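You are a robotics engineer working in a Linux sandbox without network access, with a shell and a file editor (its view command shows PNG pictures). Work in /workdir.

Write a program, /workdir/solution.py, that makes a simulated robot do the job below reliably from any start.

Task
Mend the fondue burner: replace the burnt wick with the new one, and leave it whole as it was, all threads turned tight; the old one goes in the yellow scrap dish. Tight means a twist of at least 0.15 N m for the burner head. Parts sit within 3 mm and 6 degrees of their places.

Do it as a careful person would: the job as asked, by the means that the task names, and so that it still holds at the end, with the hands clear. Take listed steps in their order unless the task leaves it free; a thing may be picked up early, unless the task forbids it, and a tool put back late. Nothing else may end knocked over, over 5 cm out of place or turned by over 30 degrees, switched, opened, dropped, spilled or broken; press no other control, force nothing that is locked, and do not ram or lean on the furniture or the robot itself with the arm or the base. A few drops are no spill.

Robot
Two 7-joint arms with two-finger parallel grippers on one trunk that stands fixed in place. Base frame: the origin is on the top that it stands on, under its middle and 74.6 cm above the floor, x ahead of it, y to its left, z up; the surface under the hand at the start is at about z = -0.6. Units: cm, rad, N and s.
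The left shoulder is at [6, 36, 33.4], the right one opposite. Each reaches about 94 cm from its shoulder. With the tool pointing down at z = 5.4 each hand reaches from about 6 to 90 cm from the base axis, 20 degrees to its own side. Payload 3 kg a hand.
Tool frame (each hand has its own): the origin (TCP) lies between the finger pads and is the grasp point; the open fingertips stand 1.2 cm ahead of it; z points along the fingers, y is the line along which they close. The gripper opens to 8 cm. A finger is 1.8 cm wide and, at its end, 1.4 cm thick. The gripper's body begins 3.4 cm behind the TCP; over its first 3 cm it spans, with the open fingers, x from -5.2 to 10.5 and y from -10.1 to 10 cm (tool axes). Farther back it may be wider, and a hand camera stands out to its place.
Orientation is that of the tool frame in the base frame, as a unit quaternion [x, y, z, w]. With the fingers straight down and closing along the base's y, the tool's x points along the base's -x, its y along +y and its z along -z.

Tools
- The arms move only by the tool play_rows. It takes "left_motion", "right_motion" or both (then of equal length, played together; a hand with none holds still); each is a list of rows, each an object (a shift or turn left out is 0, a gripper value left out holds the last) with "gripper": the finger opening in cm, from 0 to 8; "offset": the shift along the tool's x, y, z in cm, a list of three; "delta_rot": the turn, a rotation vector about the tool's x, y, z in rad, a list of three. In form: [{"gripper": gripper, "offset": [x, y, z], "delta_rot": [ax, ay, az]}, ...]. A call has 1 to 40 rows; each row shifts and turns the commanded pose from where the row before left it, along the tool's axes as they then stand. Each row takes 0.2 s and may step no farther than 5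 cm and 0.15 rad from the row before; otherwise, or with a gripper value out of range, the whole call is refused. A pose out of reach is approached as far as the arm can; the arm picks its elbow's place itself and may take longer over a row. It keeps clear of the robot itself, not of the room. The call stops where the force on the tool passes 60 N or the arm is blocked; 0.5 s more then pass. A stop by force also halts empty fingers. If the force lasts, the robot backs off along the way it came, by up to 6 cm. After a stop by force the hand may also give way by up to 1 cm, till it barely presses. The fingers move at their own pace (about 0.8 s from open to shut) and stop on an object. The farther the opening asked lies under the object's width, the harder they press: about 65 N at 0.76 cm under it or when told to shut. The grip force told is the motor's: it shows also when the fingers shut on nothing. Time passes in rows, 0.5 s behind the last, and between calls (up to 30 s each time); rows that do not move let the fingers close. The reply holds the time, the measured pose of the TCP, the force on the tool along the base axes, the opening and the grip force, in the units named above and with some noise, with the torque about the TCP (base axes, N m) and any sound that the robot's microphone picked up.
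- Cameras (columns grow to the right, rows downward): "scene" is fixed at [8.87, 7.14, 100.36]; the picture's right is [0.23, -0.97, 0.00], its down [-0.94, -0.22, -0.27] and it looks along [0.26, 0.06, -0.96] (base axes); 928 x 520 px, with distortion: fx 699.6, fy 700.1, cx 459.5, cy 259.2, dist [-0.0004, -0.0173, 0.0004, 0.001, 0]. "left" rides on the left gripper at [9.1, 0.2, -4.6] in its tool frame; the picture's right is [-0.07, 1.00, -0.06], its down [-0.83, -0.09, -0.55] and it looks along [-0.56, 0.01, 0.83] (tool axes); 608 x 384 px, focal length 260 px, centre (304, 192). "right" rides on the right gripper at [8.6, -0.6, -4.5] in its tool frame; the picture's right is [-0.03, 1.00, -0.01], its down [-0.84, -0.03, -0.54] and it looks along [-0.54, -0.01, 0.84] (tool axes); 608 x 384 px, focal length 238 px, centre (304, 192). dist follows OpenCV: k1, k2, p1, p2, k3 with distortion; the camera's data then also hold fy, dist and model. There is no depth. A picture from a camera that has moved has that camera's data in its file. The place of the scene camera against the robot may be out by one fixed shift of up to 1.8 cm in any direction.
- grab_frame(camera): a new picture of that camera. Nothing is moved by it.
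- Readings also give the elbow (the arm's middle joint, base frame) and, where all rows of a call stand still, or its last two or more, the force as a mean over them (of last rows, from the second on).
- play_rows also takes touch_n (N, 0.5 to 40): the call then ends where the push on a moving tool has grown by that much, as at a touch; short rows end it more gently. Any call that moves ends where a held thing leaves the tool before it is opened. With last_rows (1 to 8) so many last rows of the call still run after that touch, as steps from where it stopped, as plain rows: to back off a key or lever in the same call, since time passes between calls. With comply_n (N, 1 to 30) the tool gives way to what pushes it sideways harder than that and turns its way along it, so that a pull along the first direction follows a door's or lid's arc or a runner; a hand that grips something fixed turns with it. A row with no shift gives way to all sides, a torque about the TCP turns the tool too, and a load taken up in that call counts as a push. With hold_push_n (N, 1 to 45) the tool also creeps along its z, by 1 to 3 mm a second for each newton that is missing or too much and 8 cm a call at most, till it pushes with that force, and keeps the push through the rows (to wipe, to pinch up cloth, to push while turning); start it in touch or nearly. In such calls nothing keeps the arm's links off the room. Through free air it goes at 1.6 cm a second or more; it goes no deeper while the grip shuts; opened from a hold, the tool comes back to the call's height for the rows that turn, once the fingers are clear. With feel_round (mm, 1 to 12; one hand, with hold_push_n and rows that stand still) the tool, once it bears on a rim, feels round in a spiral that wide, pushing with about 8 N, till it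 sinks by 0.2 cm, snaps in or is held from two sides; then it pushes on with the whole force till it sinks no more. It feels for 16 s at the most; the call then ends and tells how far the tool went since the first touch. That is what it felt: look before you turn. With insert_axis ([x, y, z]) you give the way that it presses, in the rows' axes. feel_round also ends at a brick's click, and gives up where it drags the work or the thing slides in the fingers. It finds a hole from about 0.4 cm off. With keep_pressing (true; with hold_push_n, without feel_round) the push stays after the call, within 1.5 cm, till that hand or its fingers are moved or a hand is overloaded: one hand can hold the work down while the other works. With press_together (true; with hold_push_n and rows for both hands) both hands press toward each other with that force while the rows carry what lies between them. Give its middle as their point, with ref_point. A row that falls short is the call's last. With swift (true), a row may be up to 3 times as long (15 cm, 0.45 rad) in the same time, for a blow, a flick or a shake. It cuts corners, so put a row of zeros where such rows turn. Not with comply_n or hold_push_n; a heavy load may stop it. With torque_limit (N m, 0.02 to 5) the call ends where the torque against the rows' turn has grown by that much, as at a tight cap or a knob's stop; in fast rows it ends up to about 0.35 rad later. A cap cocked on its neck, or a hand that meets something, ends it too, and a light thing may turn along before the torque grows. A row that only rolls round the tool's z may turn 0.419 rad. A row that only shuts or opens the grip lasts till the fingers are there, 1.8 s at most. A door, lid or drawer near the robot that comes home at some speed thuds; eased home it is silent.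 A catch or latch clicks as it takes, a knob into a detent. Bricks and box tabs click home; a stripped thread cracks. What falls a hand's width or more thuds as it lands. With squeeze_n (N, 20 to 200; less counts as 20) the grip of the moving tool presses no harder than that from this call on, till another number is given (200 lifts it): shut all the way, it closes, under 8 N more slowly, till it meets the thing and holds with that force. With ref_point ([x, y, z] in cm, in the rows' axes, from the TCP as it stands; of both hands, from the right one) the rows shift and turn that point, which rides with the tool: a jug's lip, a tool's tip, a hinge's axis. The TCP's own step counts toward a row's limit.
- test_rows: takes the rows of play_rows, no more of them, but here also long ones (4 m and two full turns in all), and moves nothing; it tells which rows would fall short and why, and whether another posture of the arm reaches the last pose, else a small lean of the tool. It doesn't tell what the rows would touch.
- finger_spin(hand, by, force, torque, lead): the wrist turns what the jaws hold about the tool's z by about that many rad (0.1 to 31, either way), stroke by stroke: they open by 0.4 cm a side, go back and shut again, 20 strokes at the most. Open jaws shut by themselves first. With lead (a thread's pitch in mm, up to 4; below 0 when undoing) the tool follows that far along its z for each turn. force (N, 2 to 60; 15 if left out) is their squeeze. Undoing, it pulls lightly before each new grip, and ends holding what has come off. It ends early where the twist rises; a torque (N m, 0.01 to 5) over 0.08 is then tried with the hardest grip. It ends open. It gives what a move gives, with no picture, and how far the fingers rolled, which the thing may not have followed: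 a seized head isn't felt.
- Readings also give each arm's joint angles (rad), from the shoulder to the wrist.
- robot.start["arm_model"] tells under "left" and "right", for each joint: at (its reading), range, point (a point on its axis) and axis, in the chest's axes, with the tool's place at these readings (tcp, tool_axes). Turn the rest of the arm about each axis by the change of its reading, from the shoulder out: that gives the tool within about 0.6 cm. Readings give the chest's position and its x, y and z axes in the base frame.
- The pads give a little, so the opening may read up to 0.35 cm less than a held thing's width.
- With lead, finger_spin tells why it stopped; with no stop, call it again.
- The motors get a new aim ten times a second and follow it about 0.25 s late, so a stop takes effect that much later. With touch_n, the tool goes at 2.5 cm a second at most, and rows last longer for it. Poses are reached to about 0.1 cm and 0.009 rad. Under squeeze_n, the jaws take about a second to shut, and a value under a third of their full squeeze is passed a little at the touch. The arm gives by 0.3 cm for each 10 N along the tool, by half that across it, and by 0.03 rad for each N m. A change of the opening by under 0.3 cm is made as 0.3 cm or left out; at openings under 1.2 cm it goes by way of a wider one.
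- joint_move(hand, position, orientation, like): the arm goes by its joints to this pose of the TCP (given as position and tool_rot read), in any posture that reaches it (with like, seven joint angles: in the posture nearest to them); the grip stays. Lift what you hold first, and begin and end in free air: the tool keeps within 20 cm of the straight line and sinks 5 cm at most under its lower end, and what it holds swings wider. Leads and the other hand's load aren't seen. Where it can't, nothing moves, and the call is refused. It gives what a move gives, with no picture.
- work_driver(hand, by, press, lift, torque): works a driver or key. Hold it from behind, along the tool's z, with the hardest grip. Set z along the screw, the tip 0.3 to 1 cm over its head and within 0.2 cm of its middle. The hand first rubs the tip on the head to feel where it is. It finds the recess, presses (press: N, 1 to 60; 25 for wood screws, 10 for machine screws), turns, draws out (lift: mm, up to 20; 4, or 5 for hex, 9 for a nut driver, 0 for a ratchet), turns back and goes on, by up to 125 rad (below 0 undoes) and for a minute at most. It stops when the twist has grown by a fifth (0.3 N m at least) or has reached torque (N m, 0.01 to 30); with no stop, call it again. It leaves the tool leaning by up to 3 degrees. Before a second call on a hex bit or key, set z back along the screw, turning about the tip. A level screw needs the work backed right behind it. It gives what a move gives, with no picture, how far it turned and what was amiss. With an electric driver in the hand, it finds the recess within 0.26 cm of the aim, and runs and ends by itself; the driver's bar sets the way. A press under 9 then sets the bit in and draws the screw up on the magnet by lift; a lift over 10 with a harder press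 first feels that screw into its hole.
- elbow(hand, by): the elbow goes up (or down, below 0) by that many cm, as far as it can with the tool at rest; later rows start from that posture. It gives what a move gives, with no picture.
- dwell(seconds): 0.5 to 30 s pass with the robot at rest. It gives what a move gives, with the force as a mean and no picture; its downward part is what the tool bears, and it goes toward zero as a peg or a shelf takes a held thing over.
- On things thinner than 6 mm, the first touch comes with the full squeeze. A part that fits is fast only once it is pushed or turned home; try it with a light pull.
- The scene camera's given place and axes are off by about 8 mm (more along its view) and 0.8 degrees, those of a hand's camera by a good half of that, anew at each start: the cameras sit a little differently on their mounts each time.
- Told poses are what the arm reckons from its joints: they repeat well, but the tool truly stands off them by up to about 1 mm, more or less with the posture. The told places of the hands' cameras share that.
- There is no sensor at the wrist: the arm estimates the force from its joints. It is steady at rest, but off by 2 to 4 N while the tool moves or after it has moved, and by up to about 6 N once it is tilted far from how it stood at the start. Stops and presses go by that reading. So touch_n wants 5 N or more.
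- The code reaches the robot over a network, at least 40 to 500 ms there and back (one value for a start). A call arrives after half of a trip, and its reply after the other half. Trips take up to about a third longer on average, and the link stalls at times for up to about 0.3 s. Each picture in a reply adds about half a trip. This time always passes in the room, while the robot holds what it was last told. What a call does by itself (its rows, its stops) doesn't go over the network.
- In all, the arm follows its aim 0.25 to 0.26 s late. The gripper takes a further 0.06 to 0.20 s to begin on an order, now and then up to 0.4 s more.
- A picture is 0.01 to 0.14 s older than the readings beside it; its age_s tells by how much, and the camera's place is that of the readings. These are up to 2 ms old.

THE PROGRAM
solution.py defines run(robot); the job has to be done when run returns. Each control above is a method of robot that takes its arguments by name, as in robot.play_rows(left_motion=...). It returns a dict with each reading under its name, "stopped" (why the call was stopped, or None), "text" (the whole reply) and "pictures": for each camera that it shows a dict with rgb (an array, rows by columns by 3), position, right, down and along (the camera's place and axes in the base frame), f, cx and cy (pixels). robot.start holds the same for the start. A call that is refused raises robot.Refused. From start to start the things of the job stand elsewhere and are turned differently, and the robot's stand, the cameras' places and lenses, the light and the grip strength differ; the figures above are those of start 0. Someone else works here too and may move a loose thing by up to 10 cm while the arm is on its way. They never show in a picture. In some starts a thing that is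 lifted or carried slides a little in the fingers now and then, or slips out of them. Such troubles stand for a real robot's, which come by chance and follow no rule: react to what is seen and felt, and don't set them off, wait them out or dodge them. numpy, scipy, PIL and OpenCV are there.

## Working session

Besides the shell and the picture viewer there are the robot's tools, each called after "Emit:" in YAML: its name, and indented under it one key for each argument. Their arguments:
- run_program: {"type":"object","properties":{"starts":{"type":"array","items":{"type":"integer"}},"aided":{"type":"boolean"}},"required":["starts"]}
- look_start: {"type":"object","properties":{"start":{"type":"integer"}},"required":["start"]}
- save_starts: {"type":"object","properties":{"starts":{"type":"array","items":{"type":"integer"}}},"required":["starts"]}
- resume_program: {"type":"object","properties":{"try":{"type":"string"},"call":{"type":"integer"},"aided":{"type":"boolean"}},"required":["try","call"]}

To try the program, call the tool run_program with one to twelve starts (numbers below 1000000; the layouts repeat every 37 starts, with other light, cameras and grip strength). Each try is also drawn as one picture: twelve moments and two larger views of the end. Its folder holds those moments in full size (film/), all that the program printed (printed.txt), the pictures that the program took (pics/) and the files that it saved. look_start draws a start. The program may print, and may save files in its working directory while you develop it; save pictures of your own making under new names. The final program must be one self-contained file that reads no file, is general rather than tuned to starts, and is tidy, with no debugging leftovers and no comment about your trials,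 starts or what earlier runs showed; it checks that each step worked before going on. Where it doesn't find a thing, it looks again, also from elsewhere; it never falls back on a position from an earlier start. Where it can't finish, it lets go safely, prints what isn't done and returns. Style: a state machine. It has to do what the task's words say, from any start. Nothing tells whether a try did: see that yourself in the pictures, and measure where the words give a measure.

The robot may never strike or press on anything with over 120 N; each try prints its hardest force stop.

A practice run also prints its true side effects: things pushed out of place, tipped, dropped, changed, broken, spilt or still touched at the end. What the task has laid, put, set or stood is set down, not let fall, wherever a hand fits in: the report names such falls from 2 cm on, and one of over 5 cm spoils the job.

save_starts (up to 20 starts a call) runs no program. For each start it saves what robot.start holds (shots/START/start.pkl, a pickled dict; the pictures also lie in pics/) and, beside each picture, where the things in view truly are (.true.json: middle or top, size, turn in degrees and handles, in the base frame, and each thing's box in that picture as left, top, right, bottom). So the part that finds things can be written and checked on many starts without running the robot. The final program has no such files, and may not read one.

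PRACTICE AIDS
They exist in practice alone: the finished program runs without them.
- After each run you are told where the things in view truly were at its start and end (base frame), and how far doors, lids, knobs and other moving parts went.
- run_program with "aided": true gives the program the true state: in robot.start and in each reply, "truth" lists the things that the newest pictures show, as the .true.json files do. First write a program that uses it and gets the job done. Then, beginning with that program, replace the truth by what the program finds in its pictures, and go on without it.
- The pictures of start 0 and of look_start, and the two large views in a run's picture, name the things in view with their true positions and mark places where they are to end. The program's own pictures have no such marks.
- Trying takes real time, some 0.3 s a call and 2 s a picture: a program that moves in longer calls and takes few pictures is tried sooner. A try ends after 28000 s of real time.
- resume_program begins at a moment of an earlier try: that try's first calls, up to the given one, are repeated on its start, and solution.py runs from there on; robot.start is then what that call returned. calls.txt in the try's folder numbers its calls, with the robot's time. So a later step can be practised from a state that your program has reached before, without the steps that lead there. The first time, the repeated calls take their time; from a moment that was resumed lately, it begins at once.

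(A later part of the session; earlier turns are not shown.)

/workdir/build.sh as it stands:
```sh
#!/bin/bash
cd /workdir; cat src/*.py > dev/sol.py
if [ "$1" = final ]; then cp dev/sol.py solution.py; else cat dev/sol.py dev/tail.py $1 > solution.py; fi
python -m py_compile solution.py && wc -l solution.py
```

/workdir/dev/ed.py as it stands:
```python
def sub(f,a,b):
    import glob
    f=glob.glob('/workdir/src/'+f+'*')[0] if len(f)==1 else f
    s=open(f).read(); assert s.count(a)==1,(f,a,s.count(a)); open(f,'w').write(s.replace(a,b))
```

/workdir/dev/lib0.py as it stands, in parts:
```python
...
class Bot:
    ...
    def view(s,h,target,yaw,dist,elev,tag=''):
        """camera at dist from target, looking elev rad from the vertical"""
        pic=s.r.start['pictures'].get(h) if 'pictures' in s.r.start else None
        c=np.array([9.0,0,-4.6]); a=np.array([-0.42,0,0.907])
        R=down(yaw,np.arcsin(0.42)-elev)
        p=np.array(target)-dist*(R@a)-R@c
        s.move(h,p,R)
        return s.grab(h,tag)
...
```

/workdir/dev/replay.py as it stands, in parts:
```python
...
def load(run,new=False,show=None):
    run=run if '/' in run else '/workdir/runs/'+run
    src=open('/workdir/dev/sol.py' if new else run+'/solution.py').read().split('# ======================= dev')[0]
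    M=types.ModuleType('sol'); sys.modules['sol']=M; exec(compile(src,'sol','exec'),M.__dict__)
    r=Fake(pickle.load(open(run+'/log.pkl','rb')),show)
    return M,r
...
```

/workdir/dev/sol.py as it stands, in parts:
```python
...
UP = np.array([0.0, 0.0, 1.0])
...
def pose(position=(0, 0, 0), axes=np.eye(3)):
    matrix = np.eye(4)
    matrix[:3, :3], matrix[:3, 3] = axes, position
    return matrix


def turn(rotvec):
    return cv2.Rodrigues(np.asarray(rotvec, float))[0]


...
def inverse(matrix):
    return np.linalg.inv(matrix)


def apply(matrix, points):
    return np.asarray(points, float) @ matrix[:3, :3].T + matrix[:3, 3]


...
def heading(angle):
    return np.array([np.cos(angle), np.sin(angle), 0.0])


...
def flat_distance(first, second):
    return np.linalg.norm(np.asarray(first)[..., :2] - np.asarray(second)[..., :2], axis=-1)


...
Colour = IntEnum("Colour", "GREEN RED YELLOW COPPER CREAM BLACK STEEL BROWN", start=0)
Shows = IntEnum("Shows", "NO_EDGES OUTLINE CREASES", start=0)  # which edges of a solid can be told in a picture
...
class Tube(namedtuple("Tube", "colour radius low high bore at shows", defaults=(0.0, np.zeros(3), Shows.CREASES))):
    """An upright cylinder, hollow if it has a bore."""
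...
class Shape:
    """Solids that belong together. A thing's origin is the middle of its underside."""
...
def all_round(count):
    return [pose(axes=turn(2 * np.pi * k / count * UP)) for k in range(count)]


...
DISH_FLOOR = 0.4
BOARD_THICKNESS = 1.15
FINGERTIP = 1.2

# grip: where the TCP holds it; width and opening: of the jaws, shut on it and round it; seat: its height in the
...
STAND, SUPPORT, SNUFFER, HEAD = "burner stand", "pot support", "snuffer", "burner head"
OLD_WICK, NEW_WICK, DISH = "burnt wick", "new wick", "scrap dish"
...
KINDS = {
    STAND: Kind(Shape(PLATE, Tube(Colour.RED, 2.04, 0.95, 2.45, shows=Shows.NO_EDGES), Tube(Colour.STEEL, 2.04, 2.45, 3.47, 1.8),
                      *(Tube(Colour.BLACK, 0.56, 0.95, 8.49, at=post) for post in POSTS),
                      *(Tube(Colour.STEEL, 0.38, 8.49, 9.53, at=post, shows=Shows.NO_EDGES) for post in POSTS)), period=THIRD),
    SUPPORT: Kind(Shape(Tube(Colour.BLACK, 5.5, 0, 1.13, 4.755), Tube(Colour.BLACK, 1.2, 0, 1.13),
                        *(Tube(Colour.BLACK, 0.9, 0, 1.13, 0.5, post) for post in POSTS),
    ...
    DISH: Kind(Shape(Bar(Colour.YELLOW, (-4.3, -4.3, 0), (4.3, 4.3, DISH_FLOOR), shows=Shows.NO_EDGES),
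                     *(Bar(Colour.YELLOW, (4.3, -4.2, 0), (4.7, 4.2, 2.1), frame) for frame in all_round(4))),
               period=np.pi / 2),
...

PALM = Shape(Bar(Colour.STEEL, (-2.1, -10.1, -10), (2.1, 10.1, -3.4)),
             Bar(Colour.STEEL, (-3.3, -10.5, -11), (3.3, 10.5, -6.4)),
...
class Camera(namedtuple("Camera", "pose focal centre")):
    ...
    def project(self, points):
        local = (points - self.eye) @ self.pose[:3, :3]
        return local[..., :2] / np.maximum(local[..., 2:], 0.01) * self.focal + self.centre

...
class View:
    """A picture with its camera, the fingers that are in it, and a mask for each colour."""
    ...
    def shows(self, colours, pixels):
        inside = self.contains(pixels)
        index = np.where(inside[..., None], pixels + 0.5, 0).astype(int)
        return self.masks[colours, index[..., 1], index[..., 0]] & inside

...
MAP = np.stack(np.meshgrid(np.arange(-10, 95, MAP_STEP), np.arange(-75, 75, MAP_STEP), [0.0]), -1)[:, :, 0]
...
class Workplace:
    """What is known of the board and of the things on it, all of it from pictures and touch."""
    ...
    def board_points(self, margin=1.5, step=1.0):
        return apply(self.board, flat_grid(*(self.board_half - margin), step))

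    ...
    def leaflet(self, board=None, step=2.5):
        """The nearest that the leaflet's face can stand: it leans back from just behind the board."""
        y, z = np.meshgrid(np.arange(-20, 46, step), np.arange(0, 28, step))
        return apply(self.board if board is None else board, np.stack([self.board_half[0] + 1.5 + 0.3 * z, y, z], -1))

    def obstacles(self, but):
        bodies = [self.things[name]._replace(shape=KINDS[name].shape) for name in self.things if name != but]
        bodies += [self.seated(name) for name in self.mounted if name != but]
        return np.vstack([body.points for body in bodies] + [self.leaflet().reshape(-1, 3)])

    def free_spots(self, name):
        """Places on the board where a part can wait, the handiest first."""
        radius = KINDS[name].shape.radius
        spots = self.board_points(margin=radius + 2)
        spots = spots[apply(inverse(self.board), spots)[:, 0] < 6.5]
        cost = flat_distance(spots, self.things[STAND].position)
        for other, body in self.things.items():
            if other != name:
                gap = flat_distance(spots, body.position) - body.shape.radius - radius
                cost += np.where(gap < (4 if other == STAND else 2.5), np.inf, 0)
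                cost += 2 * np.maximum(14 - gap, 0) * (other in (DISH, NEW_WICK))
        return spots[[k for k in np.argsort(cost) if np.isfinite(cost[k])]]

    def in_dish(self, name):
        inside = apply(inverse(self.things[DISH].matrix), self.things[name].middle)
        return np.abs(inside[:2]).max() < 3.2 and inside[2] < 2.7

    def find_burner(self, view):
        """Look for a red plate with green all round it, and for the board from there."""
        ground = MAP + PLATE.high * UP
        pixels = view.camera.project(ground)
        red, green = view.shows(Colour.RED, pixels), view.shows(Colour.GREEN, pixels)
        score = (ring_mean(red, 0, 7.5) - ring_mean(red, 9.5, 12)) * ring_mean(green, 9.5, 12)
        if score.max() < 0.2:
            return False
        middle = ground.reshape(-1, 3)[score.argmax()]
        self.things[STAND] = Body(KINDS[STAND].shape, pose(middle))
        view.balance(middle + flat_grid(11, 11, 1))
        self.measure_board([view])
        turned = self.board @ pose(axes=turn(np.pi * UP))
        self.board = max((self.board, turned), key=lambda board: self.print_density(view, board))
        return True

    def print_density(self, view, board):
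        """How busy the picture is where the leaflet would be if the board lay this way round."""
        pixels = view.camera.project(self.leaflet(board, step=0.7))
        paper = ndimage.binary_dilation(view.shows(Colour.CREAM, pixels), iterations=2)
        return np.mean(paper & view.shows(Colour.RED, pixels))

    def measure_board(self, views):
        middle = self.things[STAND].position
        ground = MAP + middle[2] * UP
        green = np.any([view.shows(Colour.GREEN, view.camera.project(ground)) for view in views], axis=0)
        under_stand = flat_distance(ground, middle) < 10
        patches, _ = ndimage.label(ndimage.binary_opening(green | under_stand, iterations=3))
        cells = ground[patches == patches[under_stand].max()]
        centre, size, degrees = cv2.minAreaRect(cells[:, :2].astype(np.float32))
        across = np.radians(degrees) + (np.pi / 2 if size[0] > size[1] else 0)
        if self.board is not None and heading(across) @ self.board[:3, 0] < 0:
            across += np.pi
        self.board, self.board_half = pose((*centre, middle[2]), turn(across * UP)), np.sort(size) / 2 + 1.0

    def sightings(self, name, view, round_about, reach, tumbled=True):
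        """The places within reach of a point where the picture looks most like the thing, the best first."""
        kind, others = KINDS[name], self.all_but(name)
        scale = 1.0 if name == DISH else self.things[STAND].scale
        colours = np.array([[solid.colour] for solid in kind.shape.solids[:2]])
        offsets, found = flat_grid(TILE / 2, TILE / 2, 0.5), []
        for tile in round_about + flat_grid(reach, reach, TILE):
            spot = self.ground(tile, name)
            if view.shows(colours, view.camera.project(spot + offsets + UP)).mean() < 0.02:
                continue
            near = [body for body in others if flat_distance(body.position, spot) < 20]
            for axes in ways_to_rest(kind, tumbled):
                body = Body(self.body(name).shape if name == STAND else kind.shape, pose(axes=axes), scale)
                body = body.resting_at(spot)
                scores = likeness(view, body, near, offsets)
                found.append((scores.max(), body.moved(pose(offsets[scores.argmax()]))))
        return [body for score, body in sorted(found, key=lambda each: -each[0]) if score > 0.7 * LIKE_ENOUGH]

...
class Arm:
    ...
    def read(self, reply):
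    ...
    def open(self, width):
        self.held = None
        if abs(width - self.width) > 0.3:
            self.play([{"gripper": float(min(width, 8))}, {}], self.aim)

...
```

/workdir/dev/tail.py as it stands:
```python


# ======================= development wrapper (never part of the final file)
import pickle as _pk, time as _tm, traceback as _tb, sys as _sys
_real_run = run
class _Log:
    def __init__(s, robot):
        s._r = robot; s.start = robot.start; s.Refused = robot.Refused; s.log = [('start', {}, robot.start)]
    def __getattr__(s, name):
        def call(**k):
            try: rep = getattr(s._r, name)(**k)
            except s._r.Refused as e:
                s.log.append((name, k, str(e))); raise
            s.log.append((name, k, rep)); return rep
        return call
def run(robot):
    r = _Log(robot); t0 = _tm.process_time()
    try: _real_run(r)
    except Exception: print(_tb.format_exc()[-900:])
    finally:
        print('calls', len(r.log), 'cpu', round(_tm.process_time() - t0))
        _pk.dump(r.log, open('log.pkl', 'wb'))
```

View /workdir/pics/m.png

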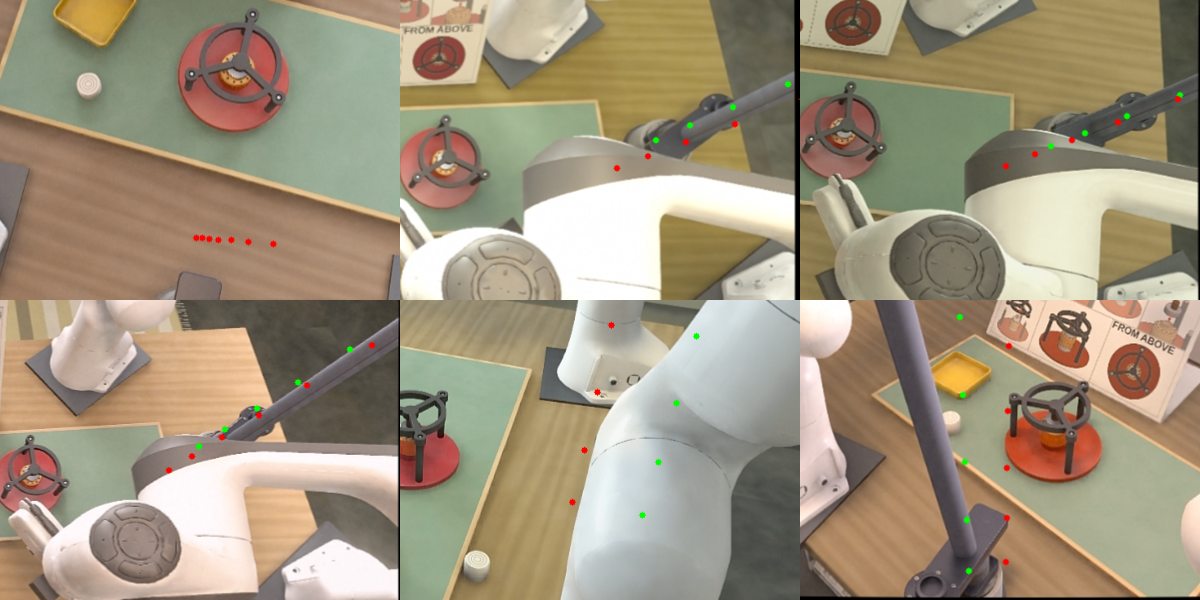

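```bash
cd /workdir && for s in 0 17 20; do echo == $s; python - <<E
import pickle
L=pickle.load(open('/workdir/runs/013_start$s/log.pkl','rb'))
for i,(n,k,r) in enumerate(L):
    if 64<=i<=92 and n not in('test_rows','grab_frame'):
        h=k.get('hand') or ('left' if 'left_motion' in k else 'right')
        print(i,n[:6],h[0],'%.0f'%r['t'],r[h+'_position'],r[h+'_joint angles'],r[h+'_ft_force'],r[h+'_wrist_torque'][2],(r['stopped'] or '')[:60])
        if n=='finger_spin': print([l for l in r['text'].split('\n') if not l.startswith(('left_','right_','chest'))])
E
done
```

```text
== 0
64 play_r l 116 [35.33, 0.38, 20.15] [0.483, -0.054, 0.401, 2.506, 0.038, 0.688, -1.244] [-1.1, 0.4, 0.7] 0.08 
66 play_r l 118 [35.26, 0.38, 11.17] [0.49, 0.187, 0.37, 2.525, -0.15, 0.452, -1.157] [-0.5, 1.6, 0.7] 0.07 
69 play_r l 121 [35.3, 0.38, 10.23] [0.497, 0.215, 0.358, 2.522, -0.175, 0.429, -1.14] [-0.3, 0.9, 1.2] 0.15 
70 play_r l 123 [35.25, 0.45, 7.85] [0.52, 0.283, 0.321, 2.515, -0.239, 0.374, -1.094] [0.0, 1.4, 0.5] 0.24 
71 play_r l 126 [35.29, 0.39, 7.27] [0.536, 0.3, 0.302, 2.517, -0.269, 0.346, -1.07] [-0.3, 0.9, 1.3] 0.2 stopped in row 9 (left hand): the force on the tool changed 
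72 play_r l 127 [35.26, 0.39, 7.35] [0.534, 0.297, 0.304, 2.517, -0.267, 0.346, -1.072] [-0.8, 0.8, 0.9] 0.11 
73 play_r l 128 [35.25, 0.4, 7.34] [0.536, 0.297, 0.302, 2.519, -0.269, 0.342, -1.068] [-1.6, 1.4, 0.8] 0.11 
74 play_r l 133 [35.26, 0.35, 7.38] [0.71, 0.284, 0.15, 2.522, -0.145, 0.335, -0.361] [-8.0, 6.6, 28.7] -0.09 
75 play_r l 134 [35.3, 0.33, 7.39] [0.71, 0.284, 0.15, 2.52, -0.147, 0.333, -0.361] [-2.4, 0.8, 10.4] 0.05 
76 play_r l 136 [35.3, 0.33, 7.38] [0.71, 0.284, 0.15, 2.522, -0.147, 0.333, -0.36] [-0.9, 0.6, 0.6] 0.07 
77 play_r l 138 [35.21, 0.44, 11.05] [0.675, 0.176, 0.195, 2.538, -0.079, 0.428, -0.414] [-1.4, 1.6, 0.7] -0.15 
78 play_r l 139 [35.33, 0.37, 11.34] [0.681, 0.169, 0.19, 2.536, -0.093, 0.431, -0.4] [-1.4, 2.0, 1.6] -0.16 
80 play_r l 142 [35.28, 0.31, 20.18] [0.665, -0.051, 0.218, 2.503, 0.024, 0.691, -0.529] [-1.0, 1.3, -0.1] 0.13 
83 play_r l 145 [35.46, 0.24, 11.16] [0.649, 0.182, 0.22, 2.52, -0.093, 0.45, -1.199] [-0.7, 1.4, 0.9] 0.21 
86 play_r l 148 [35.5, 0.27, 10.23] [0.651, 0.208, 0.213, 2.519, -0.108, 0.428, -1.187] [-0.4, 1.2, 1.8] 0.1 
87 play_r l 150 [35.48, 0.26, 7.92] [0.663, 0.276, 0.194, 2.51, -0.147, 0.37, -1.157] [-0.7, 2.0, 1.2] 0.14 
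88 play_r l 153 [35.52, 0.24, 7.28] [0.668, 0.293, 0.187, 2.508, -0.159, 0.351, -1.148] [-0.9, 1.4, 2.0] 0.21 stopped in row 10 (left hand): the force on the tool changed
89 play_r l 154 [35.5, 0.27, 7.38] [0.667, 0.291, 0.188, 2.508, -0.159, 0.354, -1.148] [-0.9, 1.5, 1.5] 0.19 
90 play_r l 155 [35.48, 0.28, 7.37] [0.667, 0.291, 0.188, 2.508, -0.159, 0.354, -1.148] [-0.3, 1.1, 1.4] 0.16 
91 finger l 207 [35.43, 0.36, 8.44] [1.532, 0.311, -0.583, 2.505, 0.443, 0.407, 2.086] [-0.4, 1.0, -0.4] 0.01 it has come off its thread and is still held
['t: 206.8', 'fingers rolled: -13.09', 'strokes: 5', 'stopped: it has come off its thread and is still held']
92 play_r l 209 [35.45, 0.31, 11.71] [1.848, 0.276, -0.906, 2.51, 0.466, 0.503, 2.073] [-1.2, 0.6, -0.3] 0.04 
== 17
64 play_r l 108 [31.12, 9.27, 20.02] [0.098, -0.431, 0.787, 2.786, 0.473, 0.726, -1.628] [-1.2, -2.0, -0.1] 0.2 
66 play_r l 110 [31.2, 9.23, 11.29] [-0.161, -0.066, 1.016, 2.829, 0.157, 0.351, -1.239] [0.4, -0.4, -0.7] 0.1 
69 play_r l 112 [31.15, 9.22, 10.31] [-0.208, -0.002, 1.025, 2.829, -0.002, 0.312, -1.126] [0.0, -0.4, 1.1] 0.06 
70 play_r l 114 [31.16, 9.25, 8.04] [-0.115, 0.143, 0.827, 2.805, -0.428, 0.262, -0.813] [-0.2, -0.5, 1.6] 0.17 
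71 play_r l 117 [31.15, 9.23, 7.48] [-0.075, 0.171, 0.771, 2.794, -0.499, 0.253, -0.763] [0.3, -1.3, 2.4] 0.18 stopped in row 9 (left hand): the force on the tool changed 
72 play_r l 118 [31.12, 9.22, 7.57] [-0.08, 0.166, 0.778, 2.796, -0.49, 0.253, -0.768] [0.1, -1.4, 0.5] 0.05 
73 play_r l 119 [31.08, 9.24, 7.55] [-0.08, 0.166, 0.778, 2.798, -0.49, 0.255, -0.77] [-1.6, 0.0, 0.8] 0.15 
74 play_r l 120 [31.09, 9.27, 7.48] [-0.077, 0.169, 0.773, 2.796, -0.496, 0.253, -0.764] [-1.6, 0.4, 5.4] 0.04 stopped in row 2 (left hand): the force on the tool passed i
75 play_r l 121 [31.09, 9.27, 7.48] [-0.077, 0.169, 0.773, 2.798, -0.497, 0.251, -0.763] [1.4, -2.9, 1.0] 0.15 
76 play_r l 122 [31.09, 9.25, 7.6] [-0.084, 0.164, 0.782, 2.8, -0.485, 0.253, -0.771] [0.6, -1.3, 1.2] 0.02 
77 play_r l 124 [31.11, 9.24, 11.57] [-0.171, -0.087, 1.04, 2.829, 0.209, 0.365, -1.265] [1.2, -2.0, -1.3] -0.09 
78 elbow l 125 [31.12, 9.25, 11.56] [-0.173, -0.087, 1.042, 2.829, 0.208, 0.363, -1.265] [1.2, -2.0, -1.3] -0.09 
80 play_r l 127 [30.99, 9.13, 20.17] [0.016, -0.475, 0.883, 2.773, 0.531, 0.759, -1.309] [0.4, -1.6, 0.3] 0.07 
83 play_r l 130 [31.07, 9.15, 11.43] [-0.202, -0.08, 1.07, 2.827, 0.188, 0.361, -1.248] [0.2, -2.3, 0.2] 0.13 
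86 play_r l 132 [31.02, 9.12, 10.38] [-0.265, -0.005, 1.091, 2.827, 0.003, 0.318, -1.117] [0.4, -0.8, 0.2] 0.14 
87 play_r l 134 [31.01, 9.09, 8.16] [-0.206, 0.157, 0.915, 2.8, -0.459, 0.278, -0.794] [0.9, -2.1, 1.1] 0.14 
88 play_r l 136 [31.03, 9.17, 7.46] [-0.152, 0.187, 0.84, 2.791, -0.539, 0.267, -0.737] [0.2, -2.7, 0.7] 0.14 stopped in row 11 (left hand): the force on the tool changed
89 play_r l 137 [31.01, 9.17, 7.6] [-0.162, 0.182, 0.852, 2.793, -0.527, 0.269, -0.745] [0.4, -2.3, 0.0] 0.11 
90 play_r l 139 [31.02, 9.16, 7.61] [-0.161, 0.182, 0.85, 2.793, -0.529, 0.267, -0.744] [0.8, -2.8, 0.0] 0.15 
91 finger l 175 [31.02, 9.2, 8.43] [0.49, 0.075, 0.307, 2.822, -0.096, 0.248, 1.751] [0.5, -0.2, 0.5] 0.03 it has come off its thread and is still held
['t: 175.1', 'stops so far: 1, the hardest at 60 N', 'fingers rolled: -9.076', 'strokes: 4', 'stopped: it has come off its thread and is still held']
92 play_r l 177 [31.01, 9.22, 11.67] [0.497, -0.056, 0.333, 2.833, 0.049, 0.361, 1.649] [0.0, -0.2, -0.8] -0.03 
== 20
64 play_r l 125 [39.04, -17.34, 20.44] [0.794, 0.389, 0.239, 1.894, -0.117, 0.874, -1.005] [-0.4, -0.3, 0.2] -0.09 
66 play_r l 128 [38.94, -17.26, 11.62] [0.808, 0.538, 0.218, 1.92, -0.171, 0.705, -0.97] [-0.8, -0.7, 1.6] -0.04 
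69 play_r l 131 [38.96, -17.23, 10.64] [0.812, 0.557, 0.213, 1.918, -0.176, 0.688, -0.958] [-0.7, -0.5, 1.7] -0.04 
70 play_r l 133 [38.94, -17.22, 8.38] [0.843, 0.599, 0.18, 1.915, -0.166, 0.648, -0.965] [-1.1, -0.5, 0.9] 0.01 
71 play_r l 136 [38.95, -17.24, 7.72] [0.843, 0.613, 0.176, 1.911, -0.171, 0.635, -0.962] [-0.9, -1.1, 1.5] -0.12 stopped in row 11 (left hand): the force on the tool changed
72 play_r l 137 [38.96, -17.22, 7.8] [0.843, 0.611, 0.178, 1.911, -0.169, 0.637, -0.962] [-0.6, -1.0, 0.8] 0.0 
73 play_r l 138 [38.97, -17.23, 7.8] [0.843, 0.611, 0.178, 1.911, -0.169, 0.637, -0.963] [-0.5, -1.1, 1.0] -0.01 
74 play_r l 143 [39.05, -17.31, 7.78] [0.983, 0.6, 0.033, 1.92, -0.03, 0.613, -0.26] [-6.0, 9.7, 31.3] -0.15 
75 play_r l 144 [39.01, -17.29, 7.78] [0.984, 0.602, 0.033, 1.915, -0.031, 0.623, -0.25] [-1.3, 5.5, 15.1] -0.05 
76 play_r l 146 [39.01, -17.28, 7.77] [0.984, 0.6, 0.033, 1.916, -0.033, 0.621, -0.25] [0.4, -1.1, -0.2] -0.03 
77 play_r l 148 [38.94, -17.18, 11.17] [0.977, 0.531, 0.04, 1.93, -0.033, 0.677, -0.25] [0.6, -0.6, -0.5] -0.09 
78 play_r l 150 [39.05, -17.3, 11.78] [0.974, 0.525, 0.044, 1.918, -0.028, 0.703, -0.257] [-0.2, -0.8, -0.9] -0.23 
80 play_r l 152 [39.04, -17.28, 20.42] [0.942, 0.379, 0.079, 1.895, -0.035, 0.871, -0.363] [-1.6, -0.8, 0.8] -0.07 
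83 play_r l 156 [39.0, -17.33, 11.65] [0.843, 0.536, 0.182, 1.915, -0.138, 0.709, -0.99] [-0.2, -1.4, 0.8] -0.16 
86 play_r l 159 [38.99, -17.32, 10.69] [0.874, 0.552, 0.147, 1.915, -0.117, 0.689, -1.002] [-0.5, -1.4, -0.2] -0.01 
87 play_r l 161 [38.96, -17.29, 8.36] [0.881, 0.595, 0.138, 1.915, -0.133, 0.641, -0.99] [-0.8, -1.3, -0.3] -0.07 
88 play_r l 164 [39.0, -17.32, 7.73] [0.881, 0.609, 0.138, 1.911, -0.136, 0.63, -0.986] [-1.4, -1.3, 1.0] -0.11 stopped in row 9 (left hand): the force on the tool changed 
89 play_r l 165 [39.0, -17.3, 7.83] [0.881, 0.607, 0.138, 1.913, -0.136, 0.632, -0.986] [-1.2, -1.6, 0.5] -0.17 
90 play_r l 166 [38.99, -17.3, 7.82] [0.883, 0.607, 0.138, 1.913, -0.136, 0.632, -0.986] [-1.7, -1.2, 0.6] -0.17 
91 finger l 203 [38.98, -17.27, 8.74] [1.414, 0.634, -0.412, 1.904, 0.38, 0.682, 1.995] [-0.7, -1.3, 0.2] 0.0 it has come off its thread and is still held
['t: 203.0', 'fingers rolled: -9.599', 'strokes: 4', 'stopped: it has come off its thread and is still held']
92 play_r l 205 [38.96, -17.28, 11.99] [1.491, 0.586, -0.503, 1.909, 0.398, 0.747, 1.984] [-0.5, -1.0, -1.4] -0.05 
```

```bash
cd /workdir && cat dev/t_scene.py; python - <<'E'
import sys; sys.path.insert(0,'dev')
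import pickle,numpy as np,cv2,sol as M
ims=[]
for s in (29,21):
    st=pickle.load(open(f'shots/{s}/start.pkl','rb')); v=M.View(st['pictures']['scene']); p=M.Workplace(); p.find_burner(v)
    im=np.ascontiguousarray((v.rgb[...,::-1]*255).astype(np.uint8)); m=im.copy(); m[v.masks[0]]=(0,255,0)
    ims.append(np.hstack([im,m]))
cv2.imwrite('pics/m.png',cv2.resize(np.vstack(ims),None,fx=.7,fy=.7,interpolation=cv2.INTER_AREA))
L=pickle.load(open('/workdir/runs/013_start17/log.pkl','rb')); print(L[71][2]['stopped']); print(L[74][2]['text'])
E
```

```text
import sys; sys.path.insert(0,'/workdir/dev')
from sol import *
import pickle,json,time,os
def true_pose(th):
    y=np.radians(th['yaw']+90); c=np.array(th['centre'],float); c[2]=th['foot_top_z'][0]
    if th['name']=='pot support': c-=1.1*heading(y)
    return pose(c,turn(y*UP))
for s in sorted(map(int,sys.argv[1:] or os.listdir('/workdir/shots'))):
    st=pickle.load(open(f'/workdir/shots/{s}/start.pkl','rb')); T={}
    for c in ('scene','left','right'):
        for t in json.load(open(f'/workdir/shots/{s}/pics/000_{c}.true.json'))['things']: T[t['name']]=t
    t0=time.time(); v=View(st['pictures']['scene']); w=Workplace()
    if not w.find_burner(v): print(s,'no burner'); continue
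    h=T.get('burner head') or T.get('snuffer') or T.get('pot support'); M=true_pose(h) if h else np.eye(4)
    out='%d stand %.1f board %s yaw %.2f half %s dens %.2f %.2f'%(s,flat_distance(M[:3,3],w.things[STAND].position),np.round(apply(inverse(M),w.board[:3,3])[:2],1),wrap(bearing(w.board[:3,0])-bearing(M[:3,0])),np.round(w.board_half,1),w.print_density(v,w.board),w.print_density(v,w.board@pose(axes=turn(np.pi*UP))))
    v.balance(w.board_points())
    for n in (DISH,NEW_WICK):
        c=[b for b in w.sightings(n,v,w.board[:3,3],45,tumbled=False) if apply(inverse(w.board),b.position)[0]<w.board_half[0]+3]
        if c:
            o=[b for b in c if flat_distance(b.position,c[0].position)>6]
            out+=' | %s err %.1f like %.2f next %.2f'%(n[-4:],flat_distance(c[0].position,T[n]['centre']) if n in T else -1,likeness(v,c[0],w.all_but(n))[0],likeness(v,o[0],w.all_but(n))[0] if o else 0)
            w.things[n]=c[0]
        else: out+=' | none'
    print(out,'%.1fs'%(time.time()-t0))
stopped in row 9 (left hand): the force on the tool changed by as much as was asked; the commanded pose now lies on the row's line, as far along as the tool got
t: 119.8
left_position: [31.09, 9.27, 7.48]
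left_tool_rot: [0.824, 0.566, 0.001, -0.001]
left_ft_force: [-1.6, 0.4, 5.4]
left_wrist_torque: [0.38, 0.16, 0.04]
left_width: 2.62
left_grip_force: 34.4
left_joint angles: [-0.077, 0.169, 0.773, 2.796, -0.496, 0.253, -0.764]
left_elbow: [17.61, 31.1, 63.6]
right_position: [38.34, -55.84, 44.0]
right_tool_rot: [-0.126, 0.992, 0.0, 0.0]
right_ft_force: [-0.5, 0.9, -1.2]
right_wrist_torque: [0.03, -0.05, -0.05]
right_width: 8.0
right_grip_force: 0.0
right_joint angles: [0.044, -0.651, -0.457, 2.337, -0.274, 1.408, -0.538]
right_elbow: [-7.1, -40.21, 63.0]
left joints allow a turn about the tool's z of: [3.316, -3.142]
chest position: [0.0, 0.0, 33.41]
chest axes: [[1.0, 0.0, 0.0001], [0.0, 1.0, 0.0], [-0.0001, 0.0, 1.0]]
stops so far: 1, the hardest at 60 N
stopped in row 2 (left hand): the force on the tool passed its limit at 60 N (the readings are from after the stop); the commanded pose is now the measured one
```

View /workdir/pics/m.png

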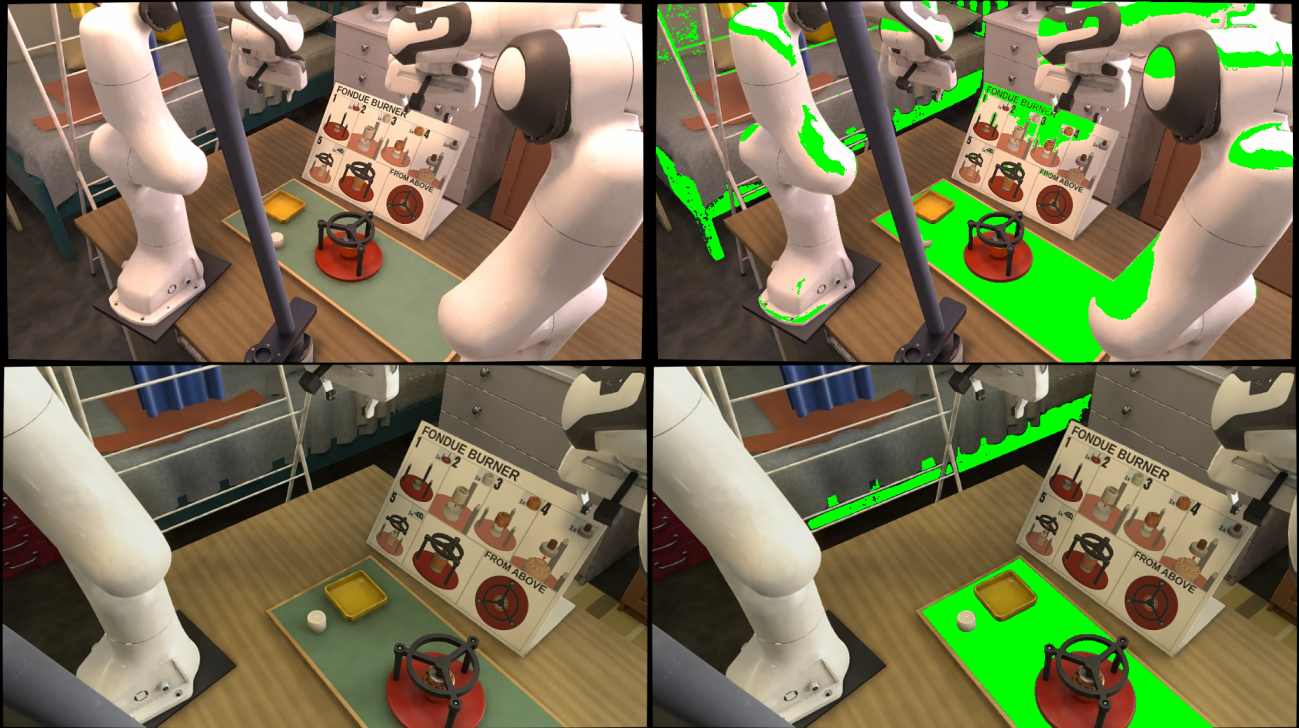

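```bash
cd /workdir && python - <<'E'
import sys,re; sys.path.insert(0,'dev')
from ed import sub
def between(f,a,b,new):
    import glob
    f=glob.glob('/workdir/src/'+f+'*')[0]; s=open(f).read(); i=s.index(a); j=s.index(b,i) if b else len(s)
    open(f,'w').write(s[:i]+new+s[j:])
open('dev/ed.py','a').write('''def between(f,a,b,new):
    import glob
    f=glob.glob('/workdir/src/'+f+'*')[0]; s=open(f).read(); assert s.count(a)==1,(f,a); i=s.index(a); j=s.index(b,i) if b else len(s)
    open(f,'w').write(s[:i]+new+s[j:])
''')
sub('b','''(4.7, 4.2, 2.1), frame) for frame in all_round(4))),''','''(4.7, 4.2, 2.1), frame, Shows.OUTLINE)
                       for frame in all_round(4))),''')
sub('b','''PALM = Shape(''','''TRUNK = Shape(Tube(Colour.BLACK, 7, 0, 20, 6))
PALM = Shape(''')
sub('d','''[self.leaflet().reshape(-1, 3)])''','''[self.leaflet().reshape(-1, 3), TRUNK.points])''')
between('d','    def free_spots','    def in_dish','''    def free_spots(self, name):
        """Places on the board where a part can wait, and how awkward each is."""
        radius = KINDS[name].shape.radius
        spots = self.board_points(margin=radius + 2)
        cost = flat_distance(spots, self.things[STAND].position)
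        cost += 4 * np.maximum(apply(inverse(self.board), spots)[:, 0] - 4, 0)
        cost += 2 * np.maximum(TRUNK.radius + 15 - flat_distance(spots, np.zeros(3)), 0)
        for other, body in self.things.items():
            if other != name:
                gap = flat_distance(spots, body.position) - body.shape.radius - radius
                cost += np.where(gap < 1, np.inf, 5 * np.maximum(max(radius, 4.5 if other == STAND else 3) - gap, 0))
                cost += 1.5 * np.maximum(12 - gap, 0) * (other in (DISH, NEW_WICK))
        return spots[np.isfinite(cost)], cost[np.isfinite(cost)]

''')
between('d','        turned = self.board @ pose(axes=turn(np.pi * UP))','    def sightings','''        return True

    def measure_board(self, views):
        """Find the board by the straight borders of the green round the stand, and the leaflet's side of it."""
        middle = self.things[STAND].position
        ground = MAP + middle[2] * UP
        green = np.any([view.shows(Colour.GREEN, view.camera.project(ground)) for view in views], axis=0)
        under_stand = flat_distance(ground, middle) < 10
        patches, _ = ndimage.label(ndimage.binary_opening(green | under_stand, iterations=3))
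        cells = ground[ndimage.binary_fill_holes(patches == patches[under_stand].max())] - middle
        marks = np.arange(-60, 60, 0.1)

        def profile(angle):
            return ndimage.gaussian_filter1d(np.histogram(cells @ heading(angle), marks)[0].astype(float), 5)

        across = max(np.arange(0, np.pi, 0.01), key=lambda angle: np.sum(np.diff(profile(angle)) ** 2))
        ends = np.array([marks[np.flatnonzero(counts > 0.3 * counts.max())[[0, -1]]]
                         for counts in (profile(across), profile(across + np.pi / 2))])
        board = pose(middle, turn(across * UP)) @ pose((*ends.mean(1), 0))
        self.board_half = (ends[:, 1] - ends[:, 0]) / 2 + BOARD_RIM
        self.board = max((board @ frame for frame in all_round(2)),
                         key=lambda each: sum(self.leaflet_likeness(view, each) for view in views))

    def leaflet_likeness(self, view, board):
        """How much red print on paper shows where the leaflet would be if the board lay this way round."""
        pixels = view.camera.project(self.leaflet(board, step=0.7))
        paper = ndimage.binary_dilation(view.shows(Colour.CREAM, pixels), iterations=2)
        return np.mean(paper & view.shows(Colour.RED, pixels))

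''')
sub('b','BOARD_THICKNESS = 1.15\n','BOARD_THICKNESS = 1.15\nBOARD_RIM = 1.0\n')
sub('d','''colours = np.array([[solid.colour] for solid in kind.shape.solids[:2]])''','''colours = np.unique([solid.colour for solid in kind.shape.solids])[:, None]''')
s=open('dev/t_scene.py').read().replace('print_density','leaflet_likeness').replace('dens %.2f %.2f','dens %.3f %.3f'); open('dev/t_scene.py','w').write(s)
E
./build.sh && python dev/t_scene.py | cut -c1-175
```

```text
1387 solution.py
0 stand 2.2 board [-2.1 -0.7] yaw 0.02 half [14.  33.7] dens 0.024 0.000 | dish err 2.3 like 0.88 next 0.00 | wick err 1.9 like 0.85 next 0.30 2.6s
1 stand 0.4 board [-0.2  1.2] yaw -0.01 half [14.  33.1] dens 0.031 0.000 | dish err 1.0 like 0.92 next 0.36 | wick err 1.3 like 0.79 next 0.36 3.6s
2 stand 1.5 board [0.9 1. ] yaw 0.02 half [13.8 33.4] dens 0.035 0.000 | dish err 0.9 like 0.93 next 0.54 | wick err 0.8 like 0.52 next 0.36 4.7s
3 stand 1.6 board [1.  3.8] yaw -0.00 half [13.  27.1] dens 0.057 0.000 | dish err 1.6 like 0.79 next 0.32 | wick err 1.5 like 0.71 next 0.34 5.4s
4 stand 2.5 board [ 0.4 -3.1] yaw 0.00 half [14.  33.3] dens 0.029 0.000 | dish err 3.1 like 0.85 next 0.31 | wick err 2.7 like 0.51 next 0.36 8.8s
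5 stand 2.1 board [-2.1  0.4] yaw -0.01 half [13.3 33.4] dens 0.039 0.000 | dish err 1.8 like 0.84 next 0.36 | wick err 1.9 like 0.85 next 0.09 8.2s
6 stand 2.3 board [-2.   0.9] yaw -0.01 half [13.2 32.8] dens 0.039 0.000 | dish err 1.9 like 0.92 next 0.00 | wick err 1.8 like 0.70 next 0.36 2.3s
7 stand 0.4 board [-0.2 -0.5] yaw 0.01 half [13.6 32.8] dens 0.054 0.000 | dish err 0.6 like 0.60 next 0.00 | wick err 1.0 like 0.71 next 0.37 0.8s
8 stand 0.3 board [ 0.2 -0.6] yaw -0.00 half [13.4 32.6] dens 0.054 0.000 | dish err 0.6 like 0.84 next 0.40 | wick err 0.6 like 0.84 next 0.37 8.1s
9 stand 2.1 board [0.1 1.3] yaw -0.00 half [14.2 32.5] dens 0.029 0.000 | dish err 1.7 like 0.42 next 0.43 | wick err 1.6 like 0.82 next 0.42 7.3s
10 stand 1.7 board [1.1 0.3] yaw -0.00 half [13.9 33.7] dens 0.053 0.000 | dish err 1.7 like 0.61 next 0.49 | wick err 1.2 like 0.72 next 0.25 3.4s
11 stand 0.1 board [-0.2 -0.2] yaw -0.00 half [14.1 33.5] dens 0.043 0.000 | dish err 0.2 like 0.55 next 0.47 | wick err 0.4 like 0.77 next 0.36 5.2s
12 stand 0.9 board [0.4 0.1] yaw -0.01 half [13.5 31.9] dens 0.047 0.000 | dish err 0.9 like 0.86 next 0.00 | wick err 0.9 like 0.68 next 0.35 0.8s
13 stand 2.1 board [-2.2  0.5] yaw -0.00 half [14.2 33.8] dens 0.071 0.000 | dish err 2.0 like 0.80 next 0.00 | wick err 2.1 like 0.78 next 0.24 1.6s
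14 stand 1.1 board [ 0.4 -1.6] yaw 0.01 half [14.1 34. ] dens 0.064 0.000 | dish err 1.3 like 0.76 next 0.00 | wick err 1.1 like 0.67 next 0.21 1.1s
15 stand 1.3 board [-0.2  2.8] yaw 0.00 half [13.1 28. ] dens 0.069 0.000 | dish err 1.7 like 0.72 next 0.22 | wick err 1.1 like 0.79 next 0.50 1.5s
16 no burner
17 stand 1.9 board [-1.4 -1. ] yaw 0.00 half [14.  33.1] dens 0.029 0.000 | dish err 1.8 like 0.87 next 0.37 | wick err 1.4 like 0.88 next 0.30 7.7s
18 stand 0.4 board [ 0.3 -0.7] yaw 0.01 half [13.9 32.5] dens 0.066 0.000 | dish err 0.8 like 0.66 next 0.00 | wick err 0.7 like 0.86 next 0.34 1.5s
19 stand 1.3 board [-1.1  5. ] yaw -0.02 half [12.8 28.9] dens 0.059 0.000 | dish err 1.4 like 0.86 next 0.41 | wick err 1.0 like 0.83 next 0.40 7.1s
20 stand 1.3 board [ 0.8 -0.1] yaw 0.00 half [13.6 32.9] dens 0.025 0.000 | dish err 0.8 like 0.55 next 0.46 | wick err 1.1 like 0.70 next 0.43 7.6s
21 stand 1.5 board [0.7 9.4] yaw 0.01 half [13.7 22.4] dens 0.029 0.000 | dish err 1.5 like 0.84 next 0.29 | wick err 1.6 like 0.72 next 0.37 4.1s
22 stand 2.8 board [ 2.8 -1. ] yaw 0.00 half [14. 34.] dens 0.057 0.000 | dish err -1.0 like 0.76 next 0.00 | wick err 3.0 like 0.66 next 0.33 1.4s
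23 stand 0.8 board [ 0.9 -0.7] yaw 0.01 half [13.8 31.8] dens 0.076 0.000 | dish err 1.3 like 0.62 next 0.31 | wick err 1.2 like 0.89 next 0.21 7.3s
24 stand 3.0 board [-2.4  1.2] yaw -0.00 half [13.7 32.1] dens 0.054 0.000 | dish err 2.7 like 0.72 next 0.00 | wick err 2.1 like 0.75 next 0.23 1.0s
25 stand 1.3 board [ 0.8 -1.4] yaw 0.03 half [13.4 32.1] dens 0.021 0.000 | dish err 1.9 like 0.74 next 0.21 | wick err 2.1 like 0.73 next 0.32 3.6s
26 stand 3.5 board [-3.6  2.5] yaw 0.01 half [12.8 30.2] dens 0.034 0.000 | dish err 4.3 like 0.75 next 0.36 | wick err 23.1 like 0.00 next 0.61 7.9s
27 stand 2.2 board [2.1 0.6] yaw -0.01 half [13.1 33.4] dens 0.050 0.000 | dish err 2.2 like 0.78 next 0.00 | wick err 2.4 like 0.89 next 0.38 1.8s
28 stand 4.8 board [-2.5 -3.3] yaw -0.01 half [13.4 33.7] dens 0.044 0.000 | dish err 4.0 like 0.85 next 0.00 | wick err 3.6 like 0.72 next 0.42 0.9s
29 stand 3.0 board [ 1.5 -2.8] yaw 3.13 half [14.  27.6] dens 0.000 0.000 | dish err 4.5 like 0.76 next 0.39 | wick err 3.6 like 0.58 next 0.39 3.8s
30 stand 3.3 board [ 1.9 -2.4] yaw -0.01 half [13.7 32.5] dens 0.045 0.000 | dish err 3.2 like 0.73 next 0.00 | wick err 2.9 like 0.91 next 0.38 1.0s
31 stand 1.1 board [ 0.1 -0.9] yaw 0.01 half [13.4 33. ] dens 0.044 0.000 | dish err 0.9 like 0.72 next 0.00 | wick err 0.8 like 0.76 next 0.34 0.9s
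32 stand 4.1 board [-2.6  3.5] yaw 0.01 half [13.4 31.6] dens 0.030 0.000 | dish err 3.6 like 0.88 next 0.00 | wick err 1.7 like 0.61 next 0.47 1.8s
33 stand 2.8 board [ 0.9 -2.5] yaw 0.01 half [13.7 32.2] dens 0.023 0.000 | dish err 2.3 like 0.75 next 0.21 | wick err 2.1 like 0.82 next 0.36 2.1s
34 stand 1.1 board [1.2 0.3] yaw -0.01 half [14.3 33. ] dens 0.044 0.000 | dish err 1.1 like 0.83 next 0.00 | wick err 1.1 like 0.81 next 0.17 1.0s
35 stand 1.7 board [ 1.5 -1.4] yaw -0.01 half [13.5 33.7] dens 0.081 0.000 | dish err 2.1 like 0.44 next 0.00 | wick err 2.1 like 0.80 next 0.17 0.9s
36 stand 1.0 board [ 0.5 -1.1] yaw -0.01 half [13.4 32.3] dens 0.052 0.000 | dish err 0.8 like 0.51 next 0.00 | wick err 1.5 like 0.68 next 0.37 2.5s
37 stand 0.5 board [ 0.2 -0.6] yaw 0.00 half [14.1 33.8] dens 0.072 0.000 | dish err 0.8 like 0.81 next 0.00 | wick err 0.9 like 0.82 next 0.23 2.2s
41 stand 0.8 board [ 0.  -0.1] yaw 0.00 half [13.8 33.2] dens 0.076 0.006 | dish err 0.4 like 0.74 next 0.00 | wick err 29.5 like 0.41 next 0.37 1.0s
53 no burner
```

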